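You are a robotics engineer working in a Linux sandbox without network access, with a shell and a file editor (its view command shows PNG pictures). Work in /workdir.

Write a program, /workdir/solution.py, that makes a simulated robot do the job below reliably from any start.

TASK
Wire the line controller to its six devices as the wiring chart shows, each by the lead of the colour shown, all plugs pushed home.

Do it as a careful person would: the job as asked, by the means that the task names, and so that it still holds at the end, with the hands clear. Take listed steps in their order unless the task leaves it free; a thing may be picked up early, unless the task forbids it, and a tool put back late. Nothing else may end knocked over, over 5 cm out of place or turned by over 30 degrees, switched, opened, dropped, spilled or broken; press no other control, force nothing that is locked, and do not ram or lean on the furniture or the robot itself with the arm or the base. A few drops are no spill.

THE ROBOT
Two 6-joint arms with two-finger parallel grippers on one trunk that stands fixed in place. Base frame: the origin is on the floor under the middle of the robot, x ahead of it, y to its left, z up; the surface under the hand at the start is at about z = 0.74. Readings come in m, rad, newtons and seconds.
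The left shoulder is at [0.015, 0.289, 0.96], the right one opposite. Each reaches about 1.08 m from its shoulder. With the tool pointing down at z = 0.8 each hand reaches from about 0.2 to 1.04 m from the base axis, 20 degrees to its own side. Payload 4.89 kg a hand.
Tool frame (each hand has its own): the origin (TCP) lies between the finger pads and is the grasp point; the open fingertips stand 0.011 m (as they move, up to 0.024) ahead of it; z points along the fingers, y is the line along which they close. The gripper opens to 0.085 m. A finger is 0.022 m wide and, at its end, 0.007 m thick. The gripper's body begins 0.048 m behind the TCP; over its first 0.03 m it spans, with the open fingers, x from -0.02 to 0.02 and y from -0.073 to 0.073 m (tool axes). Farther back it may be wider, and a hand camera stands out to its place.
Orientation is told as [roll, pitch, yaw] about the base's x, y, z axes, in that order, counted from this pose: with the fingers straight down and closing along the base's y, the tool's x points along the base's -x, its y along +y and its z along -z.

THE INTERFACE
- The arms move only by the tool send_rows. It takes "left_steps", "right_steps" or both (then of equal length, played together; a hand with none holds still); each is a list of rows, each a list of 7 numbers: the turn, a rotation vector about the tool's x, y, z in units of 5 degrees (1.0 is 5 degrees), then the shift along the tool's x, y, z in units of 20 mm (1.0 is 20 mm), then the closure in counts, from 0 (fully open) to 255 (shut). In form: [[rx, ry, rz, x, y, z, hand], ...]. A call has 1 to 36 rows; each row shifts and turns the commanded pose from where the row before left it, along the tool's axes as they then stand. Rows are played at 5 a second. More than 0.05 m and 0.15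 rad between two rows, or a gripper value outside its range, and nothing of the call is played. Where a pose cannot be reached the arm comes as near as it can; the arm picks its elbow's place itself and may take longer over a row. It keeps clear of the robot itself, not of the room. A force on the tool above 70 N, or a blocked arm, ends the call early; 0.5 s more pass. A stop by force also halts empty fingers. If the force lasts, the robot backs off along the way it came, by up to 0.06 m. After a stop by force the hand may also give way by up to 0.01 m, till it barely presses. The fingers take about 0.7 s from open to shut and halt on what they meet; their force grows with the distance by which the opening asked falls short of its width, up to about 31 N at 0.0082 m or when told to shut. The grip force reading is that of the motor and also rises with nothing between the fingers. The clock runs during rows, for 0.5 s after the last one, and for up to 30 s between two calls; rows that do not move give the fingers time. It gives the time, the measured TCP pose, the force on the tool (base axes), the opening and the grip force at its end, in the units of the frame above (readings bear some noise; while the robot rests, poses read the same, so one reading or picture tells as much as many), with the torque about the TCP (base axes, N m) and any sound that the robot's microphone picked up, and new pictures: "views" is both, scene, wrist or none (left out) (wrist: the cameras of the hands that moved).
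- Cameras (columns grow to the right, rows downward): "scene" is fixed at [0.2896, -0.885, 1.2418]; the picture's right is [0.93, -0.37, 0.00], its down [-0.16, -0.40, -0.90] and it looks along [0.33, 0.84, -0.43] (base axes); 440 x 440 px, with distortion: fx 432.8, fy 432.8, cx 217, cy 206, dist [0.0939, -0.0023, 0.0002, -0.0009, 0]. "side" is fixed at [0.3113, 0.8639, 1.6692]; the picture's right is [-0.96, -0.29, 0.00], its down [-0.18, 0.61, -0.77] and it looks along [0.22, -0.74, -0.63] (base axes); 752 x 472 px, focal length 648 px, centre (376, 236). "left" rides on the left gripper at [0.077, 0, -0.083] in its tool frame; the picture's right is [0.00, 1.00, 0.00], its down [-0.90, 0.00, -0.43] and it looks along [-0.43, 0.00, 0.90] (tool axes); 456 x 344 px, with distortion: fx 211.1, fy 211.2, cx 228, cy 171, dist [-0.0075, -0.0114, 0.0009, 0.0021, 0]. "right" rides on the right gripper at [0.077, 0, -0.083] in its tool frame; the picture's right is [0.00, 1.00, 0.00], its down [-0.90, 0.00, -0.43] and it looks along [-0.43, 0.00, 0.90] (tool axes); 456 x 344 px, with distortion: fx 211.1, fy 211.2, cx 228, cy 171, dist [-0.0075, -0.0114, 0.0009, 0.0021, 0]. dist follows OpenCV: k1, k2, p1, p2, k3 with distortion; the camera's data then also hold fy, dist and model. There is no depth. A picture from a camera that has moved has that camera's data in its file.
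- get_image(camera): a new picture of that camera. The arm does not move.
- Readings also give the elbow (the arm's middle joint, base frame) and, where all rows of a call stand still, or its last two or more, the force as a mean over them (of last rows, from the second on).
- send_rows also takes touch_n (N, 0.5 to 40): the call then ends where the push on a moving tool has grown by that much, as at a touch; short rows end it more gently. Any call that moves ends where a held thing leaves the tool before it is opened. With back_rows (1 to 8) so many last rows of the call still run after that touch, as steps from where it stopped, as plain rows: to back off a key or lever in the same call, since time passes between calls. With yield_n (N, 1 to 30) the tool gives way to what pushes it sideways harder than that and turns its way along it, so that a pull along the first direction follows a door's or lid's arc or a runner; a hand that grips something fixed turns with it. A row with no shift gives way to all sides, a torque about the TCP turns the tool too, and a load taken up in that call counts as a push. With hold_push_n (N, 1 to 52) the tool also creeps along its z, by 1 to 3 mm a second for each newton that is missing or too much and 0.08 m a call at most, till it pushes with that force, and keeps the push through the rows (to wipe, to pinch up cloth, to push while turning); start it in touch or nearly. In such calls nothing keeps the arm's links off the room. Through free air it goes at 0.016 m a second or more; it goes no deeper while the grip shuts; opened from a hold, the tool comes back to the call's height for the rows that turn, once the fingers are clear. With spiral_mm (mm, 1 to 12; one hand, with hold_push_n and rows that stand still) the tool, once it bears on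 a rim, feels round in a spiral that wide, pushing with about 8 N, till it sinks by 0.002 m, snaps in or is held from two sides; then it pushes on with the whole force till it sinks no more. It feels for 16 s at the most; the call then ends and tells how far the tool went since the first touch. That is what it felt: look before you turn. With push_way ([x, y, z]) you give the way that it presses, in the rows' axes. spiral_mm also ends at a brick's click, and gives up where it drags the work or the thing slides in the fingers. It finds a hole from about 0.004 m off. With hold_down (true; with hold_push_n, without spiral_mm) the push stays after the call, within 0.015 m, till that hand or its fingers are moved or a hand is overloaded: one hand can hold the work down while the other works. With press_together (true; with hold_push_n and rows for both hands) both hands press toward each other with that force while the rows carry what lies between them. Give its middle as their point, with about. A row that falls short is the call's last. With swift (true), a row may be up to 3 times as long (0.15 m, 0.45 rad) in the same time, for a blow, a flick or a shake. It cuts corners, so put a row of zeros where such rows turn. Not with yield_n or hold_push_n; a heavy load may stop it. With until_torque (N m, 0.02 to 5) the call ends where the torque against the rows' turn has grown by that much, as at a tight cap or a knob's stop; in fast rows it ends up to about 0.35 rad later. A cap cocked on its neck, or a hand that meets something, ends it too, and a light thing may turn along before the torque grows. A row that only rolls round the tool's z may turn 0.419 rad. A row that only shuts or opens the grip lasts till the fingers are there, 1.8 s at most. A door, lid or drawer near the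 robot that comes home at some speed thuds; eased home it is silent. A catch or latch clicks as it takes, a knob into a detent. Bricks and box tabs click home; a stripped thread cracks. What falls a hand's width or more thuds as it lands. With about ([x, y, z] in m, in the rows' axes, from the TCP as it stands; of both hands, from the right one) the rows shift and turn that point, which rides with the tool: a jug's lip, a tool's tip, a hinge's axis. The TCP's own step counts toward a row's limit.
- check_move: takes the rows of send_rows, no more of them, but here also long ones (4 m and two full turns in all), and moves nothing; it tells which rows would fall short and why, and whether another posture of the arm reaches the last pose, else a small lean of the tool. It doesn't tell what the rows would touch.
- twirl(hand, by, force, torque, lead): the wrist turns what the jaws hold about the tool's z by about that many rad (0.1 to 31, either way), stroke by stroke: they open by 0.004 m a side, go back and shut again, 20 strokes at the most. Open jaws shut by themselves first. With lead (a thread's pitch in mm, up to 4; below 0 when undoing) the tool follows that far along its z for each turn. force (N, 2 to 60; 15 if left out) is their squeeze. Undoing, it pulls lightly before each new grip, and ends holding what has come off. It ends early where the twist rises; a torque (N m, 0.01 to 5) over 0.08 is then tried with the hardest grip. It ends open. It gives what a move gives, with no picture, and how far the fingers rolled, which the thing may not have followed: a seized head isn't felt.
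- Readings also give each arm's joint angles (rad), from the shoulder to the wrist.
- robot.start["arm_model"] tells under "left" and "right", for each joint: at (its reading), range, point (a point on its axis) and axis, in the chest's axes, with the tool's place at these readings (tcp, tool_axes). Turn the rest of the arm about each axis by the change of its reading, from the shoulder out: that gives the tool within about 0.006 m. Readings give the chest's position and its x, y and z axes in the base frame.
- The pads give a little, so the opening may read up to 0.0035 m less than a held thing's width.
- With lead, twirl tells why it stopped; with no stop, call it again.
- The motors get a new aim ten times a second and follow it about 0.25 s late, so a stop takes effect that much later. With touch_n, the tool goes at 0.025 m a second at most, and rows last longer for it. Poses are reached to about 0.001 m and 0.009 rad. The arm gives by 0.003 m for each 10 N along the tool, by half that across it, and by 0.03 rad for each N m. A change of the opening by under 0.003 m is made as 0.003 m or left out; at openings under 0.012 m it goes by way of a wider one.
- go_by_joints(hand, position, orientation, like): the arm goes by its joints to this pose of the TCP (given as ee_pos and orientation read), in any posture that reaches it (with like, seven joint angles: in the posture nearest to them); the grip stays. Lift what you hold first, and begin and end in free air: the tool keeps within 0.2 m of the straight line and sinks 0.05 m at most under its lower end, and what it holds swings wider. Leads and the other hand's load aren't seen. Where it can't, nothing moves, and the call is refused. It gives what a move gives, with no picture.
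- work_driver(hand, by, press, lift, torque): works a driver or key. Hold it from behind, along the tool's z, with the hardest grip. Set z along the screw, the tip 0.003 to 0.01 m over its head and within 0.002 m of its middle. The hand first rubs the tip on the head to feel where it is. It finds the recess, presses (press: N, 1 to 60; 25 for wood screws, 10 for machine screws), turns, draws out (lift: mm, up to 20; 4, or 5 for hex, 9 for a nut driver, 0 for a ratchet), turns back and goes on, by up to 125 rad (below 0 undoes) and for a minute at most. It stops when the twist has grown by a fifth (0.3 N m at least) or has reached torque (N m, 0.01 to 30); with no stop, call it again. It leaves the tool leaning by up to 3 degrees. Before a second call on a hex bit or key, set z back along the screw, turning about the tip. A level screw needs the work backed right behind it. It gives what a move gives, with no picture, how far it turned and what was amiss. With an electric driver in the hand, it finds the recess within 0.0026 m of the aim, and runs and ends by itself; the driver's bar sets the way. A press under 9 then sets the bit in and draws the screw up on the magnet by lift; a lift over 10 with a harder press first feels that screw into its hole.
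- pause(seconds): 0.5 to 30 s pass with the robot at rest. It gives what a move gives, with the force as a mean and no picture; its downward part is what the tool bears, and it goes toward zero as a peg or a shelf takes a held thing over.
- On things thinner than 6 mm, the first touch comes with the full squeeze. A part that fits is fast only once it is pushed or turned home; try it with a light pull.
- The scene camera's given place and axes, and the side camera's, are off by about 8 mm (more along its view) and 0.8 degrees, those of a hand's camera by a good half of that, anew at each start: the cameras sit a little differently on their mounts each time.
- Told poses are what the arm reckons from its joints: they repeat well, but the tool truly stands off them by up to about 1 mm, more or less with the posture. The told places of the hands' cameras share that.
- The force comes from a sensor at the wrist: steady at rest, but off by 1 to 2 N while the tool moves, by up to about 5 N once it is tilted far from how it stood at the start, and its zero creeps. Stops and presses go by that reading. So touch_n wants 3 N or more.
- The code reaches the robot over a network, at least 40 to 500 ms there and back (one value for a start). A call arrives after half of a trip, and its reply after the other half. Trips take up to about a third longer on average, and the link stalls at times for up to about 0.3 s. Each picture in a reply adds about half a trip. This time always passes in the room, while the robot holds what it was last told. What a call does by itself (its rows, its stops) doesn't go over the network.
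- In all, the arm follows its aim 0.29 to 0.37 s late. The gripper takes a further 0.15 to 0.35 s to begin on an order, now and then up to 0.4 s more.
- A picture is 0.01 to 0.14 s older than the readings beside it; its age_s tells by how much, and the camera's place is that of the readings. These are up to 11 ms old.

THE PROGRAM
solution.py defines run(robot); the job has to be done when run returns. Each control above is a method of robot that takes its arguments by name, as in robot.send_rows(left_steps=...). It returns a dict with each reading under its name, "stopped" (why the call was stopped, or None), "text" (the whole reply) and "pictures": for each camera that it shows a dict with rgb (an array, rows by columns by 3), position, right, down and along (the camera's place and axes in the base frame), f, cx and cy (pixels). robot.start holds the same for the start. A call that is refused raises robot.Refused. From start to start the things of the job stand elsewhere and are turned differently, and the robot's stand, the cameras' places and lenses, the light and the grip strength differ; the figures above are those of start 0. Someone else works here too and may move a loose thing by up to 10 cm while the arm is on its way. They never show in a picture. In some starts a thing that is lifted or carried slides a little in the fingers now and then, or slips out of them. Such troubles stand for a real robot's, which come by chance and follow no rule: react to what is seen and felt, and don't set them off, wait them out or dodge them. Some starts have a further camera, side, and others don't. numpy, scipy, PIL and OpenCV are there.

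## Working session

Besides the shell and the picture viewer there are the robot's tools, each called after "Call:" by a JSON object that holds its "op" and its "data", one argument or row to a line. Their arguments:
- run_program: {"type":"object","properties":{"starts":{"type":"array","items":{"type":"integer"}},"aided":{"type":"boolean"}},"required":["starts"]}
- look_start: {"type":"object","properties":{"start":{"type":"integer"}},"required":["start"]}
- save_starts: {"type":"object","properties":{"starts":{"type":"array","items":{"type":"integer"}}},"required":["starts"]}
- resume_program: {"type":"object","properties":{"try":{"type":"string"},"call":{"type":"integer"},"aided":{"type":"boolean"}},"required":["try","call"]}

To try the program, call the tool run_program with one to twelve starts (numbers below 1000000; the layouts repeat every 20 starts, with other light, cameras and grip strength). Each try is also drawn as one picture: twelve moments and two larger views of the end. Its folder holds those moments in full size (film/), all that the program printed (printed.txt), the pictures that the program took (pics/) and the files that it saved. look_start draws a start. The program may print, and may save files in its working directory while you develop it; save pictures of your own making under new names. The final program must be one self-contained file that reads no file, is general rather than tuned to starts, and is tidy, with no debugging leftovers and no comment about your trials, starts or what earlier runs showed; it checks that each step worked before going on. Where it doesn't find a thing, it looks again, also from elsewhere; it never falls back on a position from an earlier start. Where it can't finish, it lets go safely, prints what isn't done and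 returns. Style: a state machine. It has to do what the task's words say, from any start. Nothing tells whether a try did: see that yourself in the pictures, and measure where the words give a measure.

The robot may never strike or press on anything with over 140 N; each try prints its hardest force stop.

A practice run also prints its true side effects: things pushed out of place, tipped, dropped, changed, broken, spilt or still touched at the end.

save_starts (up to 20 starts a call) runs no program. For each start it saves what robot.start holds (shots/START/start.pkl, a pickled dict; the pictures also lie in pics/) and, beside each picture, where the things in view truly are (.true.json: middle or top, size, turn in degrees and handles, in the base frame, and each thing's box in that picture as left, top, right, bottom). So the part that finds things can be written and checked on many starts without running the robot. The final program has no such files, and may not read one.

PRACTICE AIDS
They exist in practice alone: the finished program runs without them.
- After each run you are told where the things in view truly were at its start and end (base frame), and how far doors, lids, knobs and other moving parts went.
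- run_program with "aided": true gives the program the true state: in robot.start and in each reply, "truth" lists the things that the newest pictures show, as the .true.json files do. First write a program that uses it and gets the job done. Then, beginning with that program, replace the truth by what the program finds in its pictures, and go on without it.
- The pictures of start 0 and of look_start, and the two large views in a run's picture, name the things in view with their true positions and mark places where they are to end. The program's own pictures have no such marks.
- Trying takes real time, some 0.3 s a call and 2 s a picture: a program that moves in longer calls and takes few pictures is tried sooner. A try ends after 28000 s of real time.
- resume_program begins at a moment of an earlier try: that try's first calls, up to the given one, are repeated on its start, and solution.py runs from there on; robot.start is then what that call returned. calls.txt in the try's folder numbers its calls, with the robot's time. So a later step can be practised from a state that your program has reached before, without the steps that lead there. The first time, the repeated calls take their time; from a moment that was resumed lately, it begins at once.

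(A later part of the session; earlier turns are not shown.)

```bash
cd /workdir && cat src/a_head.py src/b_view.py src/d_leads.py
```

```text
"""Wire the line controller to its six devices as the chart shows.

Every plug is taken off the bench with the hand leaning 45 degrees over its cord, so that a quarter
turn of the wrist stands it upright; it is then pushed into its socket until it snaps.
"""
import copy

import cv2
import numpy as np
from scipy.optimize import least_squares, linear_sum_assignment
from scipy.spatial.transform import Rotation

HANDS = ('left', 'right')
SIDE = {'left': 1, 'right': -1}
UP = np.array([0.0, 0.0, 1.0])
DOWN = np.diag([-1.0, 1.0, -1.0])
BENCH_Z = 0.74
CAMERA_AT = np.array([0.077, 0.0, -0.083])

# The board, in its own frame: origin on the bench under the middle of the device sockets, x toward
# the controller, y to the left. Sockets 0-5 are the devices' and 6-11 the ports 1-6, from the left.
DEVICE_TOP, PORT_TOP = 0.0343, 0.0483
SOCKETS = np.array([[0.0, 0.053 * (2.5 - i), DEVICE_TOP] for i in range(6)]
                   + [[0.120, 0.040 * (2.5 - i), PORT_TOP] for i in range(6)])
PLATE = (-0.084, 0.164, -0.162, 0.162)
CONTROLLER = (0.081, 0.154, -0.129, 0.129)
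DEVICE_ROW = (-0.074, 0.016, -0.156, 0.156)


def unit(v):
    return np.asarray(v, float) / np.linalg.norm(v)


def turn_z(angle):
    return Rotation.from_euler('z', angle).as_matrix()


def heading(angle):
    return np.array([np.cos(angle), np.sin(angle), 0.0])


def bearing(way):
    return np.arctan2(way[1], way[0])


def tool_axes(yaw=0.0, tilt=0.0):
    """Tool frame turned by yaw; a positive tilt swings the fingers toward the camera's side."""
    return Rotation.from_euler('ZY', [yaw, tilt]).as_matrix() @ DOWN


def within(points, box, margin=0.0):
    x, y = points[..., 0], points[..., 1]
    return (x > box[0] - margin) & (x < box[1] + margin) & (y > box[2] - margin) & (y < box[3] + margin)


# ---------------------------------------------------------------- pictures

class Camera:
    """What is learnt about a hand camera: its error on the mount and its colour cast."""

    def __init__(self):
        self.mount = np.zeros(6)
        self.balance = np.ones(3, np.float32)
        self.level = 130.0


class View:
    """One picture of a hand camera, with its geometry."""

    def __init__(self, picture, camera, gap):
        self.camera = camera
        self.raw = np.asarray(picture['rgb'], np.float32)
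        self.told_place = np.array(picture['position'], float)
        u, _, vt = np.linalg.svd(np.array([picture['right'], picture['down'], picture['along']], float).T)
        self.told_axes = u @ vt
        self.focal = np.array([picture['f'], picture.get('fy', picture['f'])], float)
        self.centre = np.array([picture['cx'], picture['cy']], float)
        self.dist = np.array(picture.get('dist', [0.0] * 5), float)
        self.free = self.clear_of_hand(gap)
        self.cache = {}

    def clear_of_hand(self, gap):
        """Mask of the pixels that the hand's own fingers and body leave free."""
        height, width = self.raw.shape[:2]
        dark = (cv2.blur(self.raw, (3, 3)).max(axis=2) < 62).astype(np.uint8)
        dark[:height // 2] = 0
        _, labels = cv2.connectedComponents(cv2.morphologyEx(dark, cv2.MORPH_OPEN, np.ones((5, 5), np.uint8)))
        hand = np.isin(labels, np.setdiff1d(labels[-4], [0])).astype(np.uint8)
        tip = 0.024 - 0.013 * (gap / 0.085) ** 2
        for side in (-1, 1):
            box = np.array([[x, side * (gap / 2 + y), z] for x in (-0.012, 0.012) for y in (-0.001, 0.010)
                            for z in (tip + 0.001, tip - 0.05)]) - CAMERA_AT
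            local = box @ np.array([[0, 1, 0], [-0.903, 0, -0.43], [-0.43, 0, 0.903]]).T - self.camera.mount[:3]
            cv2.fillConvexPoly(hand, cv2.convexHull(self.to_pixels(local).astype(np.int32)), 1)
        free = 1 - cv2.dilate(hand, np.ones((9, 9), np.uint8))
        free[[0, -1]] = free[:, [0, -1]] = 0
        return free.astype(np.float32)

    @property
    def rgb(self):
        return np.minimum(self.raw * self.camera.balance, 255 * self.camera.balance.min())

    @property
    def shade(self):
        """The picture in units of the bench's green, which evens out the exposure."""
        if 'shade' not in self.cache:
            rgb = self.rgb
            green = rgb[..., 1][(greenness(rgb) > 0.9) & (self.free > 0)]
            if len(green) > 8000:
                self.camera.level = float(np.percentile(green, 60))
            self.cache['shade'] = rgb / np.float32(self.camera.level)
        return self.cache['shade']

    def layers(self, colour):
        """Two images in one: the likeness to a lead's colour, and to the black of a plug's sleeve."""
        if colour not in self.cache:
            self.cache[colour] = cv2.merge([likeness(self.shade, colour), ramp(self.shade.max(axis=2), 0.85, 0.45)])
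        return self.cache[colour]

    def pose(self, mount=None):
        mount = self.camera.mount if mount is None else mount
        return (self.told_place + self.told_axes @ mount[:3],
                self.told_axes @ Rotation.from_rotvec(mount[3:]).as_matrix())

    def to_pixels(self, local):
        depth = np.maximum(local[..., 2], 1e-3)
        x, y = np.clip(local[..., 0] / depth, -2, 2), np.clip(local[..., 1] / depth, -2, 2)
        k1, k2, p1, p2, k3 = self.dist
        r = x * x + y * y
        gain = 1 + r * (k1 + r * (k2 + r * k3))
        return np.stack([x * gain + 2 * p1 * x * y + p2 * (r + 2 * x * x),
                         y * gain + p1 * (r + 2 * y * y) + 2 * p2 * x * y], -1) * self.focal + self.centre

    def project(self, points, mount=None):
        place, axes = self.pose(mount)
        return self.to_pixels((np.asarray(points) - place) @ axes)

    def sample(self, points, image=None):
        """Values of the picture (or of an image like it) at a 2-D array of points, and where they are seen."""
        pixels = self.project(points).astype(np.float32)
        values = cv2.remap(self.rgb if image is None else image, pixels, None, cv2.INTER_LINEAR,
                           borderMode=cv2.BORDER_REPLICATE)
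        return values, cv2.remap(self.free, pixels, None, cv2.INTER_NEAREST) > 0


def grid(box, z, step):
    """Points of a level rectangle; rows run along x, columns along y."""
    x, y = np.meshgrid(np.arange(box[0], box[1], step), np.arange(box[2], box[3], step), indexing='ij')
    return np.stack([x, y, np.full_like(x, z)], -1)


def greenness(rgb):
    """About 1 on the green bench top, 0 on anything else."""
    r, g, b = np.moveaxis(rgb, -1, 0)
    return np.clip(np.minimum((g - r) / (g + 10) - 0.15, (g - b) / (g + 10) + 0.12) * 5, 0, 1)


# ---------------------------------------------------------------- plugs and cords

# Lead colours: hue in degrees, its tolerance, and the colour in units of the bench's green.
COLOURS = {'red': (2, 12, (1.50, 0.50, 0.45)), 'orange': (25, 10, (1.75, 0.95, 0.42)),
           'yellow': (53, 13, (1.75, 1.52, 0.52)), 'blue': (217, 16, (0.42, 0.80, 1.55)),
           'purple': (273, 22, (1.02, 0.62, 1.40)), 'white': (None, None, (1.70, 1.68, 1.66))}
BENCH_GREEN = np.array([0.31, 1.0, 0.865], np.float32)
PLUG_RADIUS, HALF_BODY, TO_TIP, TO_CORD = 0.006, 0.014, 0.0235, 0.024


def ramp(value, low, high):
    return np.clip((value - low) / (high - low), 0, 1)


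def balance_colours(views, board):
    """Set the camera's white balance from the board's grey plate."""
    samples = []
    for view in views:
        rgb, seen = view.sample(board.to_base(grid((0.035, 0.06, -0.14, 0.14), 0.005, 0.002)), view.raw)
        samples.append(rgb[seen & (rgb.min(axis=2) > 100)])
    samples = np.concatenate(samples)
    samples = samples[samples.max(axis=1) <= max(250, np.percentile(samples.max(axis=1), 20))]
    grey = np.median(samples / samples.mean(axis=1, keepdims=True), axis=0)
    views[0].camera.balance = (1 / grey).astype(np.float32)


def likeness(shade, colour):
    """How well colours, given in units of the bench's green, match a lead's own (0 to 1)."""
    hue, saturation, value = cv2.split(cv2.cvtColor(shade, cv2.COLOR_RGB2HSV))
    own_hue, tolerance, own = COLOURS[colour]
    if own_hue is None:
        return ramp(saturation, 0.32, 0.18) * ramp(value, 0.95, 1.25)
    off = np.abs((hue - own_hue + 180) % 360 - 180) / tolerance
    return ramp(off, 1.4, 0.8) * ramp(saturation, 0.22, 0.36) * ramp(value / max(own), 0.48, 0.66)


class Plug:
    """A plug as seen: the middle of its body and the way its pin points."""

    def __init__(self, colour, centre, way, score=0.0):
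        self.colour, self.centre, self.way, self.score = colour, np.array(centre), unit(way), score

    def along(self, distance):
        return self.centre + distance * self.way


def stencil(alongs, acrosses):
    return np.array([(a, c) for a in alongs for c in acrosses]) * 0.001


PLUG_PARTS = {'body': stencil((-12.5, -9, -4.5, 0, 4.5, 9, 12.5), (-4, 0, 4)),
              'flank': stencil((-11, -5.5, 0, 5.5, 11), (-8, 8)),
              'ends': stencil((-16.5, 16.5), (-4.5, 4.5)),
              'sleeve': stencil((-16.5, -19, -21), (-1, 1)),
              'pin': stencil((17, 19, 21), (-1, 1)),
              'cord': stencil((-28, -32), (-3, -1.5, 0, 1.5, 3))}


def plug_scores(view, colour, centres, ways):
    """How well a plug at each of these poses matches the picture; 1 is a clean plug on a plain ground."""
    across = np.cross(ways, centres - view.pose()[0])
    across /= np.linalg.norm(across, axis=1, keepdims=True) + 1e-9
    spots = np.concatenate(list(PLUG_PARTS.values()))
    points = centres[:, None] + spots[:, :1] * ways[:, None] + spots[:, 1:] * across[:, None]
    values, seen = view.sample(points, view.layers(colour))
    values[~seen] = 0
    cuts = np.cumsum([len(part) for part in PLUG_PARTS.values()])[:-1]
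    own, dark = (dict(zip(PLUG_PARTS, np.split(values[..., k], cuts, axis=1))) for k in (0, 1))
    shape = own['body'].mean(axis=1) - 0.5 * own['flank'].mean(axis=1) - 0.25 * own['ends'].mean(axis=1)
    sleeve = dark['sleeve'].mean(axis=1) - 0.3 * dark['pin'].mean(axis=1)
    return 0.65 * shape + 0.25 * sleeve + 0.1 * own['cord'].max(axis=1)


def fit_lying_plug(view, colour, centre):
    """The best level pose of a plug near a point."""
    angle = 0.0
    for step, turns in ((0.0025, np.arange(-18, 18) * 10), (0.001, np.arange(-3, 4) * 3.0),
                        (0.0003, np.arange(-3, 4) * 1.0)):
        shifts = grid((-3 * step, 3.5 * step) * 2, 0.0, step).reshape(-1, 3)
        angles = np.repeat(angle + np.radians(turns), len(shifts))
        centres = centre + np.tile(shifts, (len(turns), 1))
        scores = plug_scores(view, colour, centres, np.c_[np.cos(angles), np.sin(angles), 0 * angles])
        best = scores >= scores.max() - (0.004 if step < 0.001 else 0.0)
        best &= np.abs(angles - angles[scores.argmax()]) < 0.2
        centre, angle = centres[best].mean(axis=0), angles[best].mean()
    return Plug(colour, centre, heading(angle), scores.max())


def lying_plugs(view, bench, board, colours, area):
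    """The plugs of these colours that lie on the bench within an area of the board's frame."""
    points = board.to_base(grid(area, PLUG_RADIUS, 0.002))
    shown = ~bench.hides(view, points)
    found = []
    for colour in colours:
        values, seen = view.sample(points, view.layers(colour))
        thick = cv2.GaussianBlur(values[..., 0] * (seen & shown), (0, 0), 2.0)
        peak = cv2.GaussianBlur(thick, (0, 0), 2.0) * (thick > 0.55)
        spots = np.argwhere((peak > 0) & (peak >= cv2.dilate(peak, np.ones((7, 7), np.uint8))))
        spots = sorted(map(tuple, spots), key=lambda spot: abs(peak[spot] - 0.65))[:8]
        found += [fit_lying_plug(view, colour, points[spot]) for spot in spots]
    return distinct([plug for plug in found if plug.score > 0.68])


def distinct(plugs):
    kept = []
    for plug in sorted(plugs, key=lambda plug: -plug.score):
        if all(np.linalg.norm(plug.centre - other.centre) > 0.0105 for other in kept):
            kept.append(plug)
    return kept


def slide_in_fingers(view, plug):
    """How far a held plug has slid toward its pin, by the edge between body and sleeve; None if that is not seen."""
    shifts = np.arange(-0.012, 0.0121, 0.0002)
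    across = unit(np.cross(plug.way, plug.centre - view.pose()[0]))
    front = unit(np.cross(plug.way, across))
    spots = np.vstack([stencil((1, 2, 3, 5), (-1.5, 0, 1.5)), stencil((-1, -2, -3, -5), (-1.5, 0, 1.5))])
    points = (plug.along(-HALF_BODY) + 0.005 * front + (shifts[:, None, None] + spots[:, :1]) * plug.way
              + spots[:, 1:] * across)
    level = cv2.GaussianBlur(view.rgb.max(axis=2), (0, 0), 0.8)
    body, sleeve = (part.mean(axis=1) for part in np.split(view.sample(points, level)[0], 2, axis=1))
    best = (body - sleeve).argmax()
    debug('slide', round(shifts[best], 4), body[best].round(), sleeve[best].round())  # DEV
    return shifts[best] + 0.0018 if body[best] > 1.5 * sleeve[best] else None
```

```bash
cd /workdir && cat src/f_arm.py src/g_plan.py dev/hooks.py dev/build.py dev/brief.py dev/t_tilt.py dev/lib.py dev/ed.py
```

```text
# ---------------------------------------------------------------- the arms

SLANT = np.radians(45)
OPEN, AJAR, NARROW, SHUT = 0, 175, 194, 255
NARROW_GAP = 0.020
FINGERTIP = np.array([0.0, 0.0, 0.024])
FINGER_CORNER = np.array([-0.011, 0.0, 0.024])


class Mishap(Exception):
    """A move did not go as planned."""


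class Pose:
    """A pose of the tool, which never rolls sideways."""

    def __init__(self, place, yaw=0.0, tilt=0.0):
        self.place, self.yaw, self.tilt = np.array(place, float), float(yaw), float(tilt)
        self.axes = tool_axes(yaw, tilt)

    @classmethod
    def putting(cls, point, at, yaw, tilt):
        """The pose that puts a point of the tool's frame at a place."""
        return cls(at - tool_axes(yaw, tilt) @ point, yaw, tilt)

    @classmethod
    def looking(cls, target, distance, yaw, tilt, rise=0.22):
        """The pose whose camera has the target rise radians off its axis, on the side away from the fingers."""
        ray = np.array([-np.sin(0.445 - rise), 0.0, np.cos(0.445 - rise)])
        return cls.putting(CAMERA_AT + distance * ray, target, yaw, tilt)

    def shifted(self, shift):
        return Pose(self.place + shift, self.yaw, self.tilt)

    def raised(self, height):
        return self.shifted(height * UP)

    def toward(self, other, share):
        return Pose(*((1 - share) * mine + share * its for mine, its in
                      ((self.place, other.place), (self.yaw, other.yaw), (self.tilt, other.tilt))))


class Arm:
    def __init__(self, name, start):
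        self.name, self.side = name, SIDE[name]
        self.shoulder = np.array(start['chest position']) + start['arm_model'][name]['point'][0]
        self.rest = Pose([0.36, 0.60 * self.side, BENCH_Z + 0.34])
        self.camera, self.board, self.grip, self.held = Camera(), None, OPEN, None
        self.read(start)
        self.take_bearings(turn_too=True)

    def read(self, reply):
        self.place = np.array(reply[self.name + '_ee_pos'])
        self.axes = Rotation.from_euler('xyz', reply[self.name + '_orientation']).as_matrix() @ DOWN
        self.force = np.array(reply[self.name + '_wrist_force'])
        self.gap = reply[self.name + '_finger_gap']

    def take_bearings(self, turn_too):
        """Count the next rows from where the tool really stands."""
        if turn_too:
            yaw = np.arctan2(-self.axes[0, 1], self.axes[1, 1])
            self.aim = Pose(self.place, yaw, np.arctan2(self.axes[2, 0], -self.axes[2, 2]))
            self.aim.axes = self.axes
        self.aim = copy.copy(self.aim)
        self.aim.place = self.place

    def reaches(self, *poses):
        for pose in poses:
            fingers = pose.axes[:, 2]
            wrist = pose.place - 0.242 * fingers - self.shoulder
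            radius = np.hypot(*wrist[:2])
            if radius < 0.25 or wrist[0] < 0.12 or np.hypot(wrist[0], wrist[1] + 2 * self.shoulder[1]) < 0.35:
                return False
            plane = bearing(wrist) + self.side * np.arcsin(0.127 / radius)
            normal = heading(plane + np.pi / 2)
            span = np.linalg.norm(wrist - (wrist @ normal) * normal - 0.1 * unit(np.cross(fingers, normal)))
            if not 0.2 < span < 0.805 or abs(pose.yaw - plane) > 2.6:
                return False
        return True

    def first_in_reach(self, poses):
        return next((pose for pose in poses if self.reaches(pose)), None)

    def rows(self, waypoints, step, gentle):
        """Rows through the waypoints; gentle ones gather and lose speed, so that a hanging lead hardly swings."""
        rows = []
        for goal in waypoints:
            origin = self.aim
            turn = np.hypot(goal.yaw - origin.yaw, goal.tilt - origin.tilt)
            count = max(np.linalg.norm(goal.place - origin.place) / step, turn / 0.13, 1)
            shares = np.linspace(0, 1, 1 + int(np.ceil(count * (1.58 if gentle else 1))))[1:]
            for share in (1 - np.cos(np.pi * shares)) / 2 if gentle else shares:
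                pose = origin.toward(goal, share)
                twist = Rotation.from_matrix(self.aim.axes.T @ pose.axes).as_rotvec(degrees=True) / 5
                shift = self.aim.axes.T @ (pose.place - self.aim.place) / 0.02
                rows.append([*map(float, twist), *map(float, shift), self.grip])
                self.aim = pose
        return rows

    def holds_plug(self):
        return 0.0105 < self.gap < 0.0137


class Rig:
    """The robot: plays rows for one hand or both, and takes pictures."""

    def __init__(self, robot):
        self.robot = robot
        self.arms = [Arm(name, robot.start) for name in HANDS]
        self.snapped = False

    def play(self, moves, step=0.045, gentle=False, still=0, pushing=False, **options):
        """Move each arm through its waypoints; tells whether the call ended at a touch."""
        rows = {arm: arm.rows(waypoints, step, gentle) for arm, waypoints in moves.items()}
        count = max(map(len, rows.values())) + still
        for arm in rows:
            rows[arm] += [[0.0] * 6 + [arm.grip]] * (count - len(rows[arm]))
        for first in range(0, count, 36):
            reply = self.robot.send_rows(**{arm.name + '_steps': rows[arm][first:first + 36] for arm in rows}, **options)
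            self.snapped |= 'snap' in reply['text']
            for arm in self.arms:
                arm.read(reply)
            trace(self, moves, reply)  # DEV
            if reply['stopped']:
                touched = 'touch_n' in options and 'as was asked' in reply['stopped']
                for arm in self.arms:
                    arm.take_bearings(turn_too=not (touched and arm in rows))
                if touched:
                    return True
                raise Mishap(reply['stopped'])
        for arm in rows:
            short = np.linalg.norm(arm.place - arm.aim.place) > 0.015
            if short or not pushing:
                arm.take_bearings(turn_too=Rotation.from_matrix(arm.axes.T @ arm.aim.axes).magnitude() > 0.012)
            if short:
                raise Mishap(f'the {arm.name} hand fell short')
        return False

    def go(self, arm, *waypoints, **options):
        return self.play({arm: waypoints}, **options)

    def set_grip(self, arm, grip):
        arm.grip = grip
        self.go(arm, still=4)

    def view(self, arm):
        reply = self.robot.get_image(camera=arm.name)
        keep(self, arm, reply)  # DEV
        return View(reply['pictures'][arm.name], arm.camera, arm.gap)

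    def view_from(self, arm, *waypoints):
        self.go(arm, *waypoints, still=2)
        return self.view(arm)


# ---------------------------------------------------------------- room on the bench

BENCH_AREA = (-0.40, 0.32, -0.62, 0.42)
BEFORE_BOARD = (-0.40, 0.0, -0.185, 0.185)
LEAD_LENGTH = 0.418
# Balls that enclose the hand with its fingers nearly shut: x, y, z in the tool's frame, and the radius.
HAND = np.array([(x, side * y, z, radius) for side in (-1, 1) for x, y, z, radius in (
    (0.0, 0.010, 0.010, 0.012), (0.0, 0.020, -0.015, 0.018), (0.0, 0.040, -0.050, 0.026), (0.0, 0.035, -0.085, 0.032),
    (-0.035, 0.010, -0.095, 0.026), (0.077, 0.008, -0.095, 0.028), (0.0, 0.0, -0.150, 0.050), (0.0, 0.0, -0.242, 0.080))])


class Bench:
    """What stands on the bench, and where its top was last seen bare."""
    STEP = 0.004

    def __init__(self, board, chart):
        self.board, self.chart = board, chart
        self.points = board.to_base(grid(BENCH_AREA, 0.003, self.STEP))
        self.cluttered = np.ones(self.points.shape[:2], np.float32)
        self.filled = set()

    def note(self, view):
        rgb, seen = view.sample(self.points)
        rays = self.points - view.pose()[0]
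        seen &= np.hypot(rays[..., 0], rays[..., 1]) < -1.1 * rays[..., 2]
        self.cluttered[seen] = ramp(greenness(rgb), 0.9, 0.4)[seen]

    def clutter(self, points):
        cells = np.round((self.board.to_local(points)[..., :2] - BENCH_AREA[::2]) / self.STEP).astype(int)
        inside = ((cells >= 0) & (cells < self.cluttered.shape)).all(axis=-1)
        cells[~inside] = 0
        return np.where(inside, self.cluttered[cells[..., 0], cells[..., 1]], 1.0)

    def hides(self, view, points):
        """Which of these points lie under the board or the chart, or are hidden by them."""
        local, eye = self.board.to_local(points), self.board.to_local(view.pose()[0])
        hidden = within(local, PLATE, -0.004)
        for box, top in ((DEVICE_ROW, DEVICE_TOP), (CONTROLLER, PORT_TOP)):
            for z in (top / 3, top * 2 / 3, top):
                hidden |= within(local + (eye - local) * (z - local[..., 2:]) / (eye[2] - local[..., 2:]), box)
        return hidden | within(self.chart.to_local(points), (-0.005, 1.0, -CHART_HALF_WIDTH, CHART_HALF_WIDTH), 0.01)

    def clearance(self, pose):
        """The least room between the hand and the board, the plugs that stand in it, or the chart."""
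        balls = pose.place + HAND[:, :3] @ pose.axes.T
        boxes = [(PLATE, 0.006), (DEVICE_ROW, DEVICE_TOP), ((-0.074, -0.044, *DEVICE_ROW[2:]), 0.058), (CONTROLLER, PORT_TOP)]
        boxes += [((x - 0.012, x + 0.012, y - 0.012, y + 0.012), z + 0.055) for x, y, z in SOCKETS[sorted(self.filled)]]
        local = self.board.to_local(balls)
        gaps = [np.linalg.norm(local - np.clip(local, [*box[::2], -1], [*box[1::2], top]), axis=1) for box, top in boxes]
        local = self.chart.to_local(balls) @ Rotation.from_euler('y', CHART_LEAN).as_matrix()
        gaps.append(np.linalg.norm(local - np.clip(local, [0, -CHART_HALF_WIDTH, -1], [1, CHART_HALF_WIDTH, 0.31]), axis=1) - 0.01)
        return (np.min(gaps, axis=0) - HAND[:, 3]).min()


def beside(centres, ways, spots):
    """Points at (along, across) offsets from level plugs; one row of points for each plug."""
    centres, ways = np.atleast_2d(centres)[:, None], np.atleast_2d(ways)[:, None]
    return centres + spots[:, :1] * ways + spots[:, 1:] * np.cross(UP, ways)


def slanted_grasp(plug):
    """The fingers' lowest corner on the bench a little behind the plug's middle, the hand leaning over its cord."""
    return Pose.putting(FINGER_CORNER, plug.along(-0.007) - PLUG_RADIUS * UP, bearing(-plug.way), SLANT)


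def upright_grasp(plug):
    """The fingers straight down round the plug, turned the shorter way."""
    yaw = bearing(-plug.way)
    return Pose.putting(FINGERTIP, plug.centre - PLUG_RADIUS * UP, yaw if abs(yaw) < 1.9 else bearing(plug.way), 0.0)


def finger_room(view, plug, grasp):
    """The best sideways shift of a grasp, and how much lies where the fingers then come down and close."""
    alongs = range(-13, 4, 2) if grasp.tilt else range(-12, 13, 2)
    options = []
    for shift in (0, -2.5, 2.5):
        acrosses = [side * across for side in (-1, 1) for across in np.arange(8.5, 18 + side * shift)]
        rgb, seen = view.sample(beside(plug.centre - 0.002 * UP, plug.way, stencil(alongs, acrosses)))
        options.append((np.where(seen, ramp(greenness(rgb), 0.7, 0.2), 1.0).mean() + 0.008 * abs(shift), shift))
    clutter, shift = min(options)
    return grasp.shifted(0.001 * shift * np.cross(UP, plug.way)), clutter


def descent(aloft, end, profile):
    """Poses from one pose to another, with the fingertips at the profile's heights over the bench."""
    poses = []
    for share, height, turned in profile:
        spot = (1 - share) * (aloft.place + aloft.axes @ FINGERTIP) + share * (end.place + end.axes @ FINGERTIP)
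        hand = aloft.toward(end, turned)
        poses.append(Pose.putting(FINGERTIP, np.r_[spot[:2], BENCH_Z + height], hand.yaw, hand.tilt))
    return poses


def held_aloft(arm, spot, height, yaw):
    """A pose that holds a plug high over a spot, leaning toward the shoulder as far as the reach asks."""
    place = np.r_[spot[:2], BENCH_Z + height + 0.02]
    outward = bearing(place - arm.shoulder)
    return arm.first_in_reach(Pose(place, yaw + turn * (outward - yaw), -lean * SLANT)
                              for turn, lean in ((0, 0), (0, 0.5), (0, 1), (0.5, 1), (1, 1)))





import pickle, time, io, base64, zlib, traceback, os
np.set_printoptions(suppress=True, linewidth=200, precision=4)
LOG, CLOCK, CALLS = [], [0.0], [0]
PEEK = __PEEK__
RESUME = __RESUME__
LOGF = open('log.txt', 'w')
def debug(*a): print(f'[{CLOCK[0]:.0f}]', *a, file=LOGF, flush=True)
class Counted:
    def __init__(self, robot): self._r = robot
    def __getattr__(self, name):
        f = getattr(self._r, name)
        if name in ('start', 'Refused'): return f
        def call(**k):
            CALLS[0] += 1
            r = f(**k); CLOCK[0] = r.get('clock', CLOCK[0])
            return r
        return call
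def trace(rig, moves, reply):
    extra = [l for l in reply['text'].split('\n') if l and not l.startswith(('left', 'right', 'clock', 'chest'))]
    for arm in moves:
        print(f"   #{CALLS[0]} {reply['clock']:.1f} {arm.name[0]} {arm.place} y{np.degrees(arm.aim.yaw):.0f} t{np.degrees(arm.aim.tilt):.0f} e{((arm.place - arm.aim.place) * 1000).round(1)} F{arm.force} g{arm.gap}", (reply['stopped'] or '')[:60], [e[:300] for e in extra if not e.startswith('stop')] or '', file=LOGF, flush=True)
def keep(rig, arm, reply):
    picture = dict(reply['pictures'][arm.name])
    entry = dict(arm=arm.name, picture=picture, gap=arm.gap, mount=arm.camera.mount, balance=arm.camera.balance, level=arm.camera.level, clock=CLOCK[0], place=arm.place, axes=arm.axes,
                 held=arm.held and (arm.held.colour, arm.held.centre, arm.held.way), board=arm.board and [*arm.board.origin, arm.board.yaw], truth=reply.get('truth'), call=CALLS[0])
    LOG.append(entry)
    debug('view', CALLS[0])
def peek(job, name):
    if PEEK:
        cam = 'side' if 'side' in job.rig.robot.start.get('pictures', {}) else 'scene'
        r = job.rig.robot.get_image(camera=cam)
        debug('peek', name, CALLS[0])
class P(pickle.Pickler):
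    def persistent_id(self, obj):
        if isinstance(obj, type) and obj.__module__ == Job.__module__ and globals().get(obj.__name__) is obj: return obj.__name__
        if isinstance(obj, Counted): return 'ROBOT'
        if isinstance(obj, View): return 'NONE'
class U(pickle.Unpickler):
    def persistent_load(self, key): return None if key == 'NONE' else globals()[key]
STATES = {}
def note_state(job, state):
    debug('==', state.__name__, job.wire and job.wire.colour, job.arm and job.arm.name, 'call', CALLS[0])
    if job.bench is not None and state.__name__ in ('find_plug', 'push_in', 'finish', 'inspect', 'plan_work', 'carry_to_device', 'carry_to_port', 'lay_out'):
        buf = io.BytesIO(); P(buf).dump((job, state.__name__)); STATES.setdefault(CALLS[0], zlib.compress(buf.getvalue(), 1))
def begin(robot):
    global ROBOT
    ROBOT = Counted(robot)
    if RESUME:
        CALLS[0] = RESUME[0]
        job, name = U(io.BytesIO(zlib.decompress(base64.b64decode(RESUME[1])))).load()
        return job, getattr(job, name)
    job = Job(ROBOT)
    return job, job.find_board
def dump(job):
    pickle.dump(LOG, open('log.pkl', 'wb')); pickle.dump(STATES, open('states.pkl', 'wb'))
    print('END', round(CLOCK[0]), 'filled', sorted(job.bench.filled) if job.bench else None, 'looks', [w.looks for w in job.wires])
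"usage: build.py [dev|peek|final] [+extra.py] [resume=RUN:CALL]"
import glob,sys,re,pickle,base64
mode=sys.argv[1] if len(sys.argv)>1 else 'dev'
s=''.join(open(f).read() for f in sorted(glob.glob('/workdir/src/*.py')))
if mode=='final':
    s=''.join(l for l in s.splitlines(True) if not l.rstrip().endswith('# DEV'))
else:
    resume=None
    for a in sys.argv[2:]:
        if a.startswith('resume='):
            r,c=a[7:].split(':'); resume=(int(c),base64.b64encode(pickle.load(open(f'/workdir/runs/{r}/states.pkl','rb'))[int(c)]).decode())
    s=s.replace('    job = Job(robot)\n    state = job.find_board\n','    job, state = begin(robot)\n')
    s=s.replace('def run(robot):','def run_job(robot):')
    s+=open('/workdir/dev/hooks.py').read().replace('__PEEK__',str(mode=='peek')).replace('__RESUME__',repr(resume))
    s+='''
def run(robot):
    try: run_job(robot)
    except Exception:
        traceback.print_exc(); debug(traceback.format_exc()); pickle.dump(LOG, open('log.pkl', 'wb')); pickle.dump(STATES, open('states.pkl', 'wb'))
'''
    for a in sys.argv[2:]:
        if a.startswith('+'): s+=open('/workdir/'+a[1:]).read()
compile(s,'solution.py','exec'); open('/workdir/solution.py','w').write(s); print(len(s.splitlines()),'lines')
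"compact story of a run"
import re,sys
def brief(run,detail=False):
    print('---',run); line=''
    for l in open(f'/workdir/runs/{run}/log.txt'):
        l=l.rstrip()
        if l.startswith('   #'):
            if 'pop' in l or 'thud' in l: line+=' !'+re.search(r"heard[^']*",l)[0]
            m=re.search(r'g0\.\d+ (\w.*?)( \[|$)',l)
            if m and 'force on the tool change' not in l: line+=' !STOP '+m[1][:70]
            continue
        m=re.match(r'\[(\d+)\] (.*)',l)
        if not m: line+=' '+l; continue
        t,x=m[1],m[2]; sq=lambda s:re.sub(r'\s+',' ',s).replace('[ ','[').replace(' ]',']')
        if x.startswith('=='):
            w=x.split()
            if w[1]=='find_plug': print(line); line=f'{t}s #{w[-1]} {w[2]}:'
            elif w[1]=='take_plug': line+=f' take-{w[3][0]}'
            elif w[1] not in('next_plug','push_in'): line+=' '+w[1].replace('carry_to_','>')
        elif x.startswith('second'): line+=' L'+sq(x[12:])
        elif x.startswith('touch'): line+=' t'+x[9:]
        elif x.startswith('held'): line+=' S' if abs(float(re.findall(r'-?\d+\.?\d*',x)[-1]))>.5 else ' U'
        elif x.startswith('slide'): line+=f' sl{float(x.split()[1])*1000+1.8:.1f}'
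        elif x.startswith('press'):
            n=re.findall(r'-?\d+\.?\d*',x); line+=f" ({float(n[1])*1000:.0f}:{-float(n[4])},{float(n[7]):.0f}N{' '+n[2]+','+n[3]+' F'+n[5]+','+n[6]+'*' if 'True' in x else ''})"
        elif x.startswith('try') and 'try [0. 0. 0.]' not in x: line+=' try'
        elif x.startswith('scan'): line+=' scan'
        elif x.startswith(('park','note')): line+=' '+x
        elif x.startswith('lay at'): line+=' @'+sq(x[7:])
        elif x.startswith('option') and detail: line+='\n      '+sq(x)
    print(line)
for r in sys.argv[1:]:
    if r!='-d': brief(r,'-d' in sys.argv)
exec(open('/workdir/dev/lib.py').read())
import re
def cases(run):
    log=pickle.load(open(f'/workdir/runs/{run}/log.pkl','rb')); txt=open(f'/workdir/runs/{run}/log.txt').read()
    out=[]
    for i,e in enumerate(log):
        if e['held'] and abs(e['held'][2][2])>.5 and not log[i-1]['held'] and i+2<len(log) and log[i+2]['held']:
            seg=txt[txt.index(f"view {log[i+2]['call']}\n"):]; seg=seg[:seg.index('==')]
            n=seg.count('press'); ok='True' in seg
            out.append((log[i-2],log[i-1],e,log[i+1],log[i+2],n,ok))
    return out
def truth(e,colour,near):
    c=[t for t in e['truth'] or [] if t['name']==colour+' plug' and np.linalg.norm(np.array(t['centre'])-near)<.02]
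    return c[0] if c else None
if __name__=='__main__':
  for run in sys.argv[1:]:
    for look,look2,g,h,h2,n,ok in cases(run):
        col=g['held'][0]; s=f"{run[-2:]} #{g['call']} {col[:3]} {g['arm'][0]} n={n} {'ok ' if ok else 'BAD'}"
        near=g['place']+g['axes']@g['held'][1]
        t=truth(look2,col,near-.03*UP); s+=f" lying {t['centre'][2]} {t['tilt']} {t['foot_top_z']}" if t else ''
        for e in (g,h,h2):
            near=e['place']+e['axes']@e['held'][1]; t=truth(e,col,near)
            if t:
                way=e['axes']@e['held'][2]; side=e['axes'][:,1]; d=np.array(t['centre'])-near
                s+=f" | t{t['tilt']} ax{d@way*1000:.1f} x{d@np.cross(way,side)*1000:.1f} y{d@side*1000:.1f}"
        print(s)
import glob,pickle,sys,time,json
def debug(*a): print(*a)
for f in sorted(glob.glob('/workdir/src/*.py')): exec(compile(open(f).read(),f,'exec'))
def save(name,rgb,scale=1):
    im=np.clip(rgb,0,255).astype(np.uint8)
    if scale!=1: im=cv2.resize(im,None,fx=scale,fy=scale,interpolation=cv2.INTER_CUBIC)
    cv2.imwrite('/workdir/tmp/'+name+'.png',im[...,::-1] if im.ndim==3 else im)
def survey(s):
    log=pickle.load(open(f'/workdir/runs/006_start{s}/log.pkl','rb')); b,c=pickle.load(open('/workdir/tmp/cal.pkl','rb'))[s]
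    cams={h:Camera() for h in HANDS}
    for h in HANDS: cams[h].mount,cams[h].balance=c[h]
    return [{h:View(p,cams[h],0.085) for h,p in o['pictures'].items()} for o in log],Frame(*b),log
np.set_printoptions(suppress=True,linewidth=200,precision=4)
def sub(p,a,b):
    p='/workdir/src/'+p; s=open(p).read(); assert s.count(a)==1,(p,a,s.count(a)); open(p,'w').write(s.replace(a,b))
def between(p,a,b,new):
    p='/workdir/src/'+p; s=open(p).read(); i=s.index(a); j=s.index(b,i) if b else len(s); open(p,'w').write(s[:i]+new+s[j:])
H='h_job.py'
```

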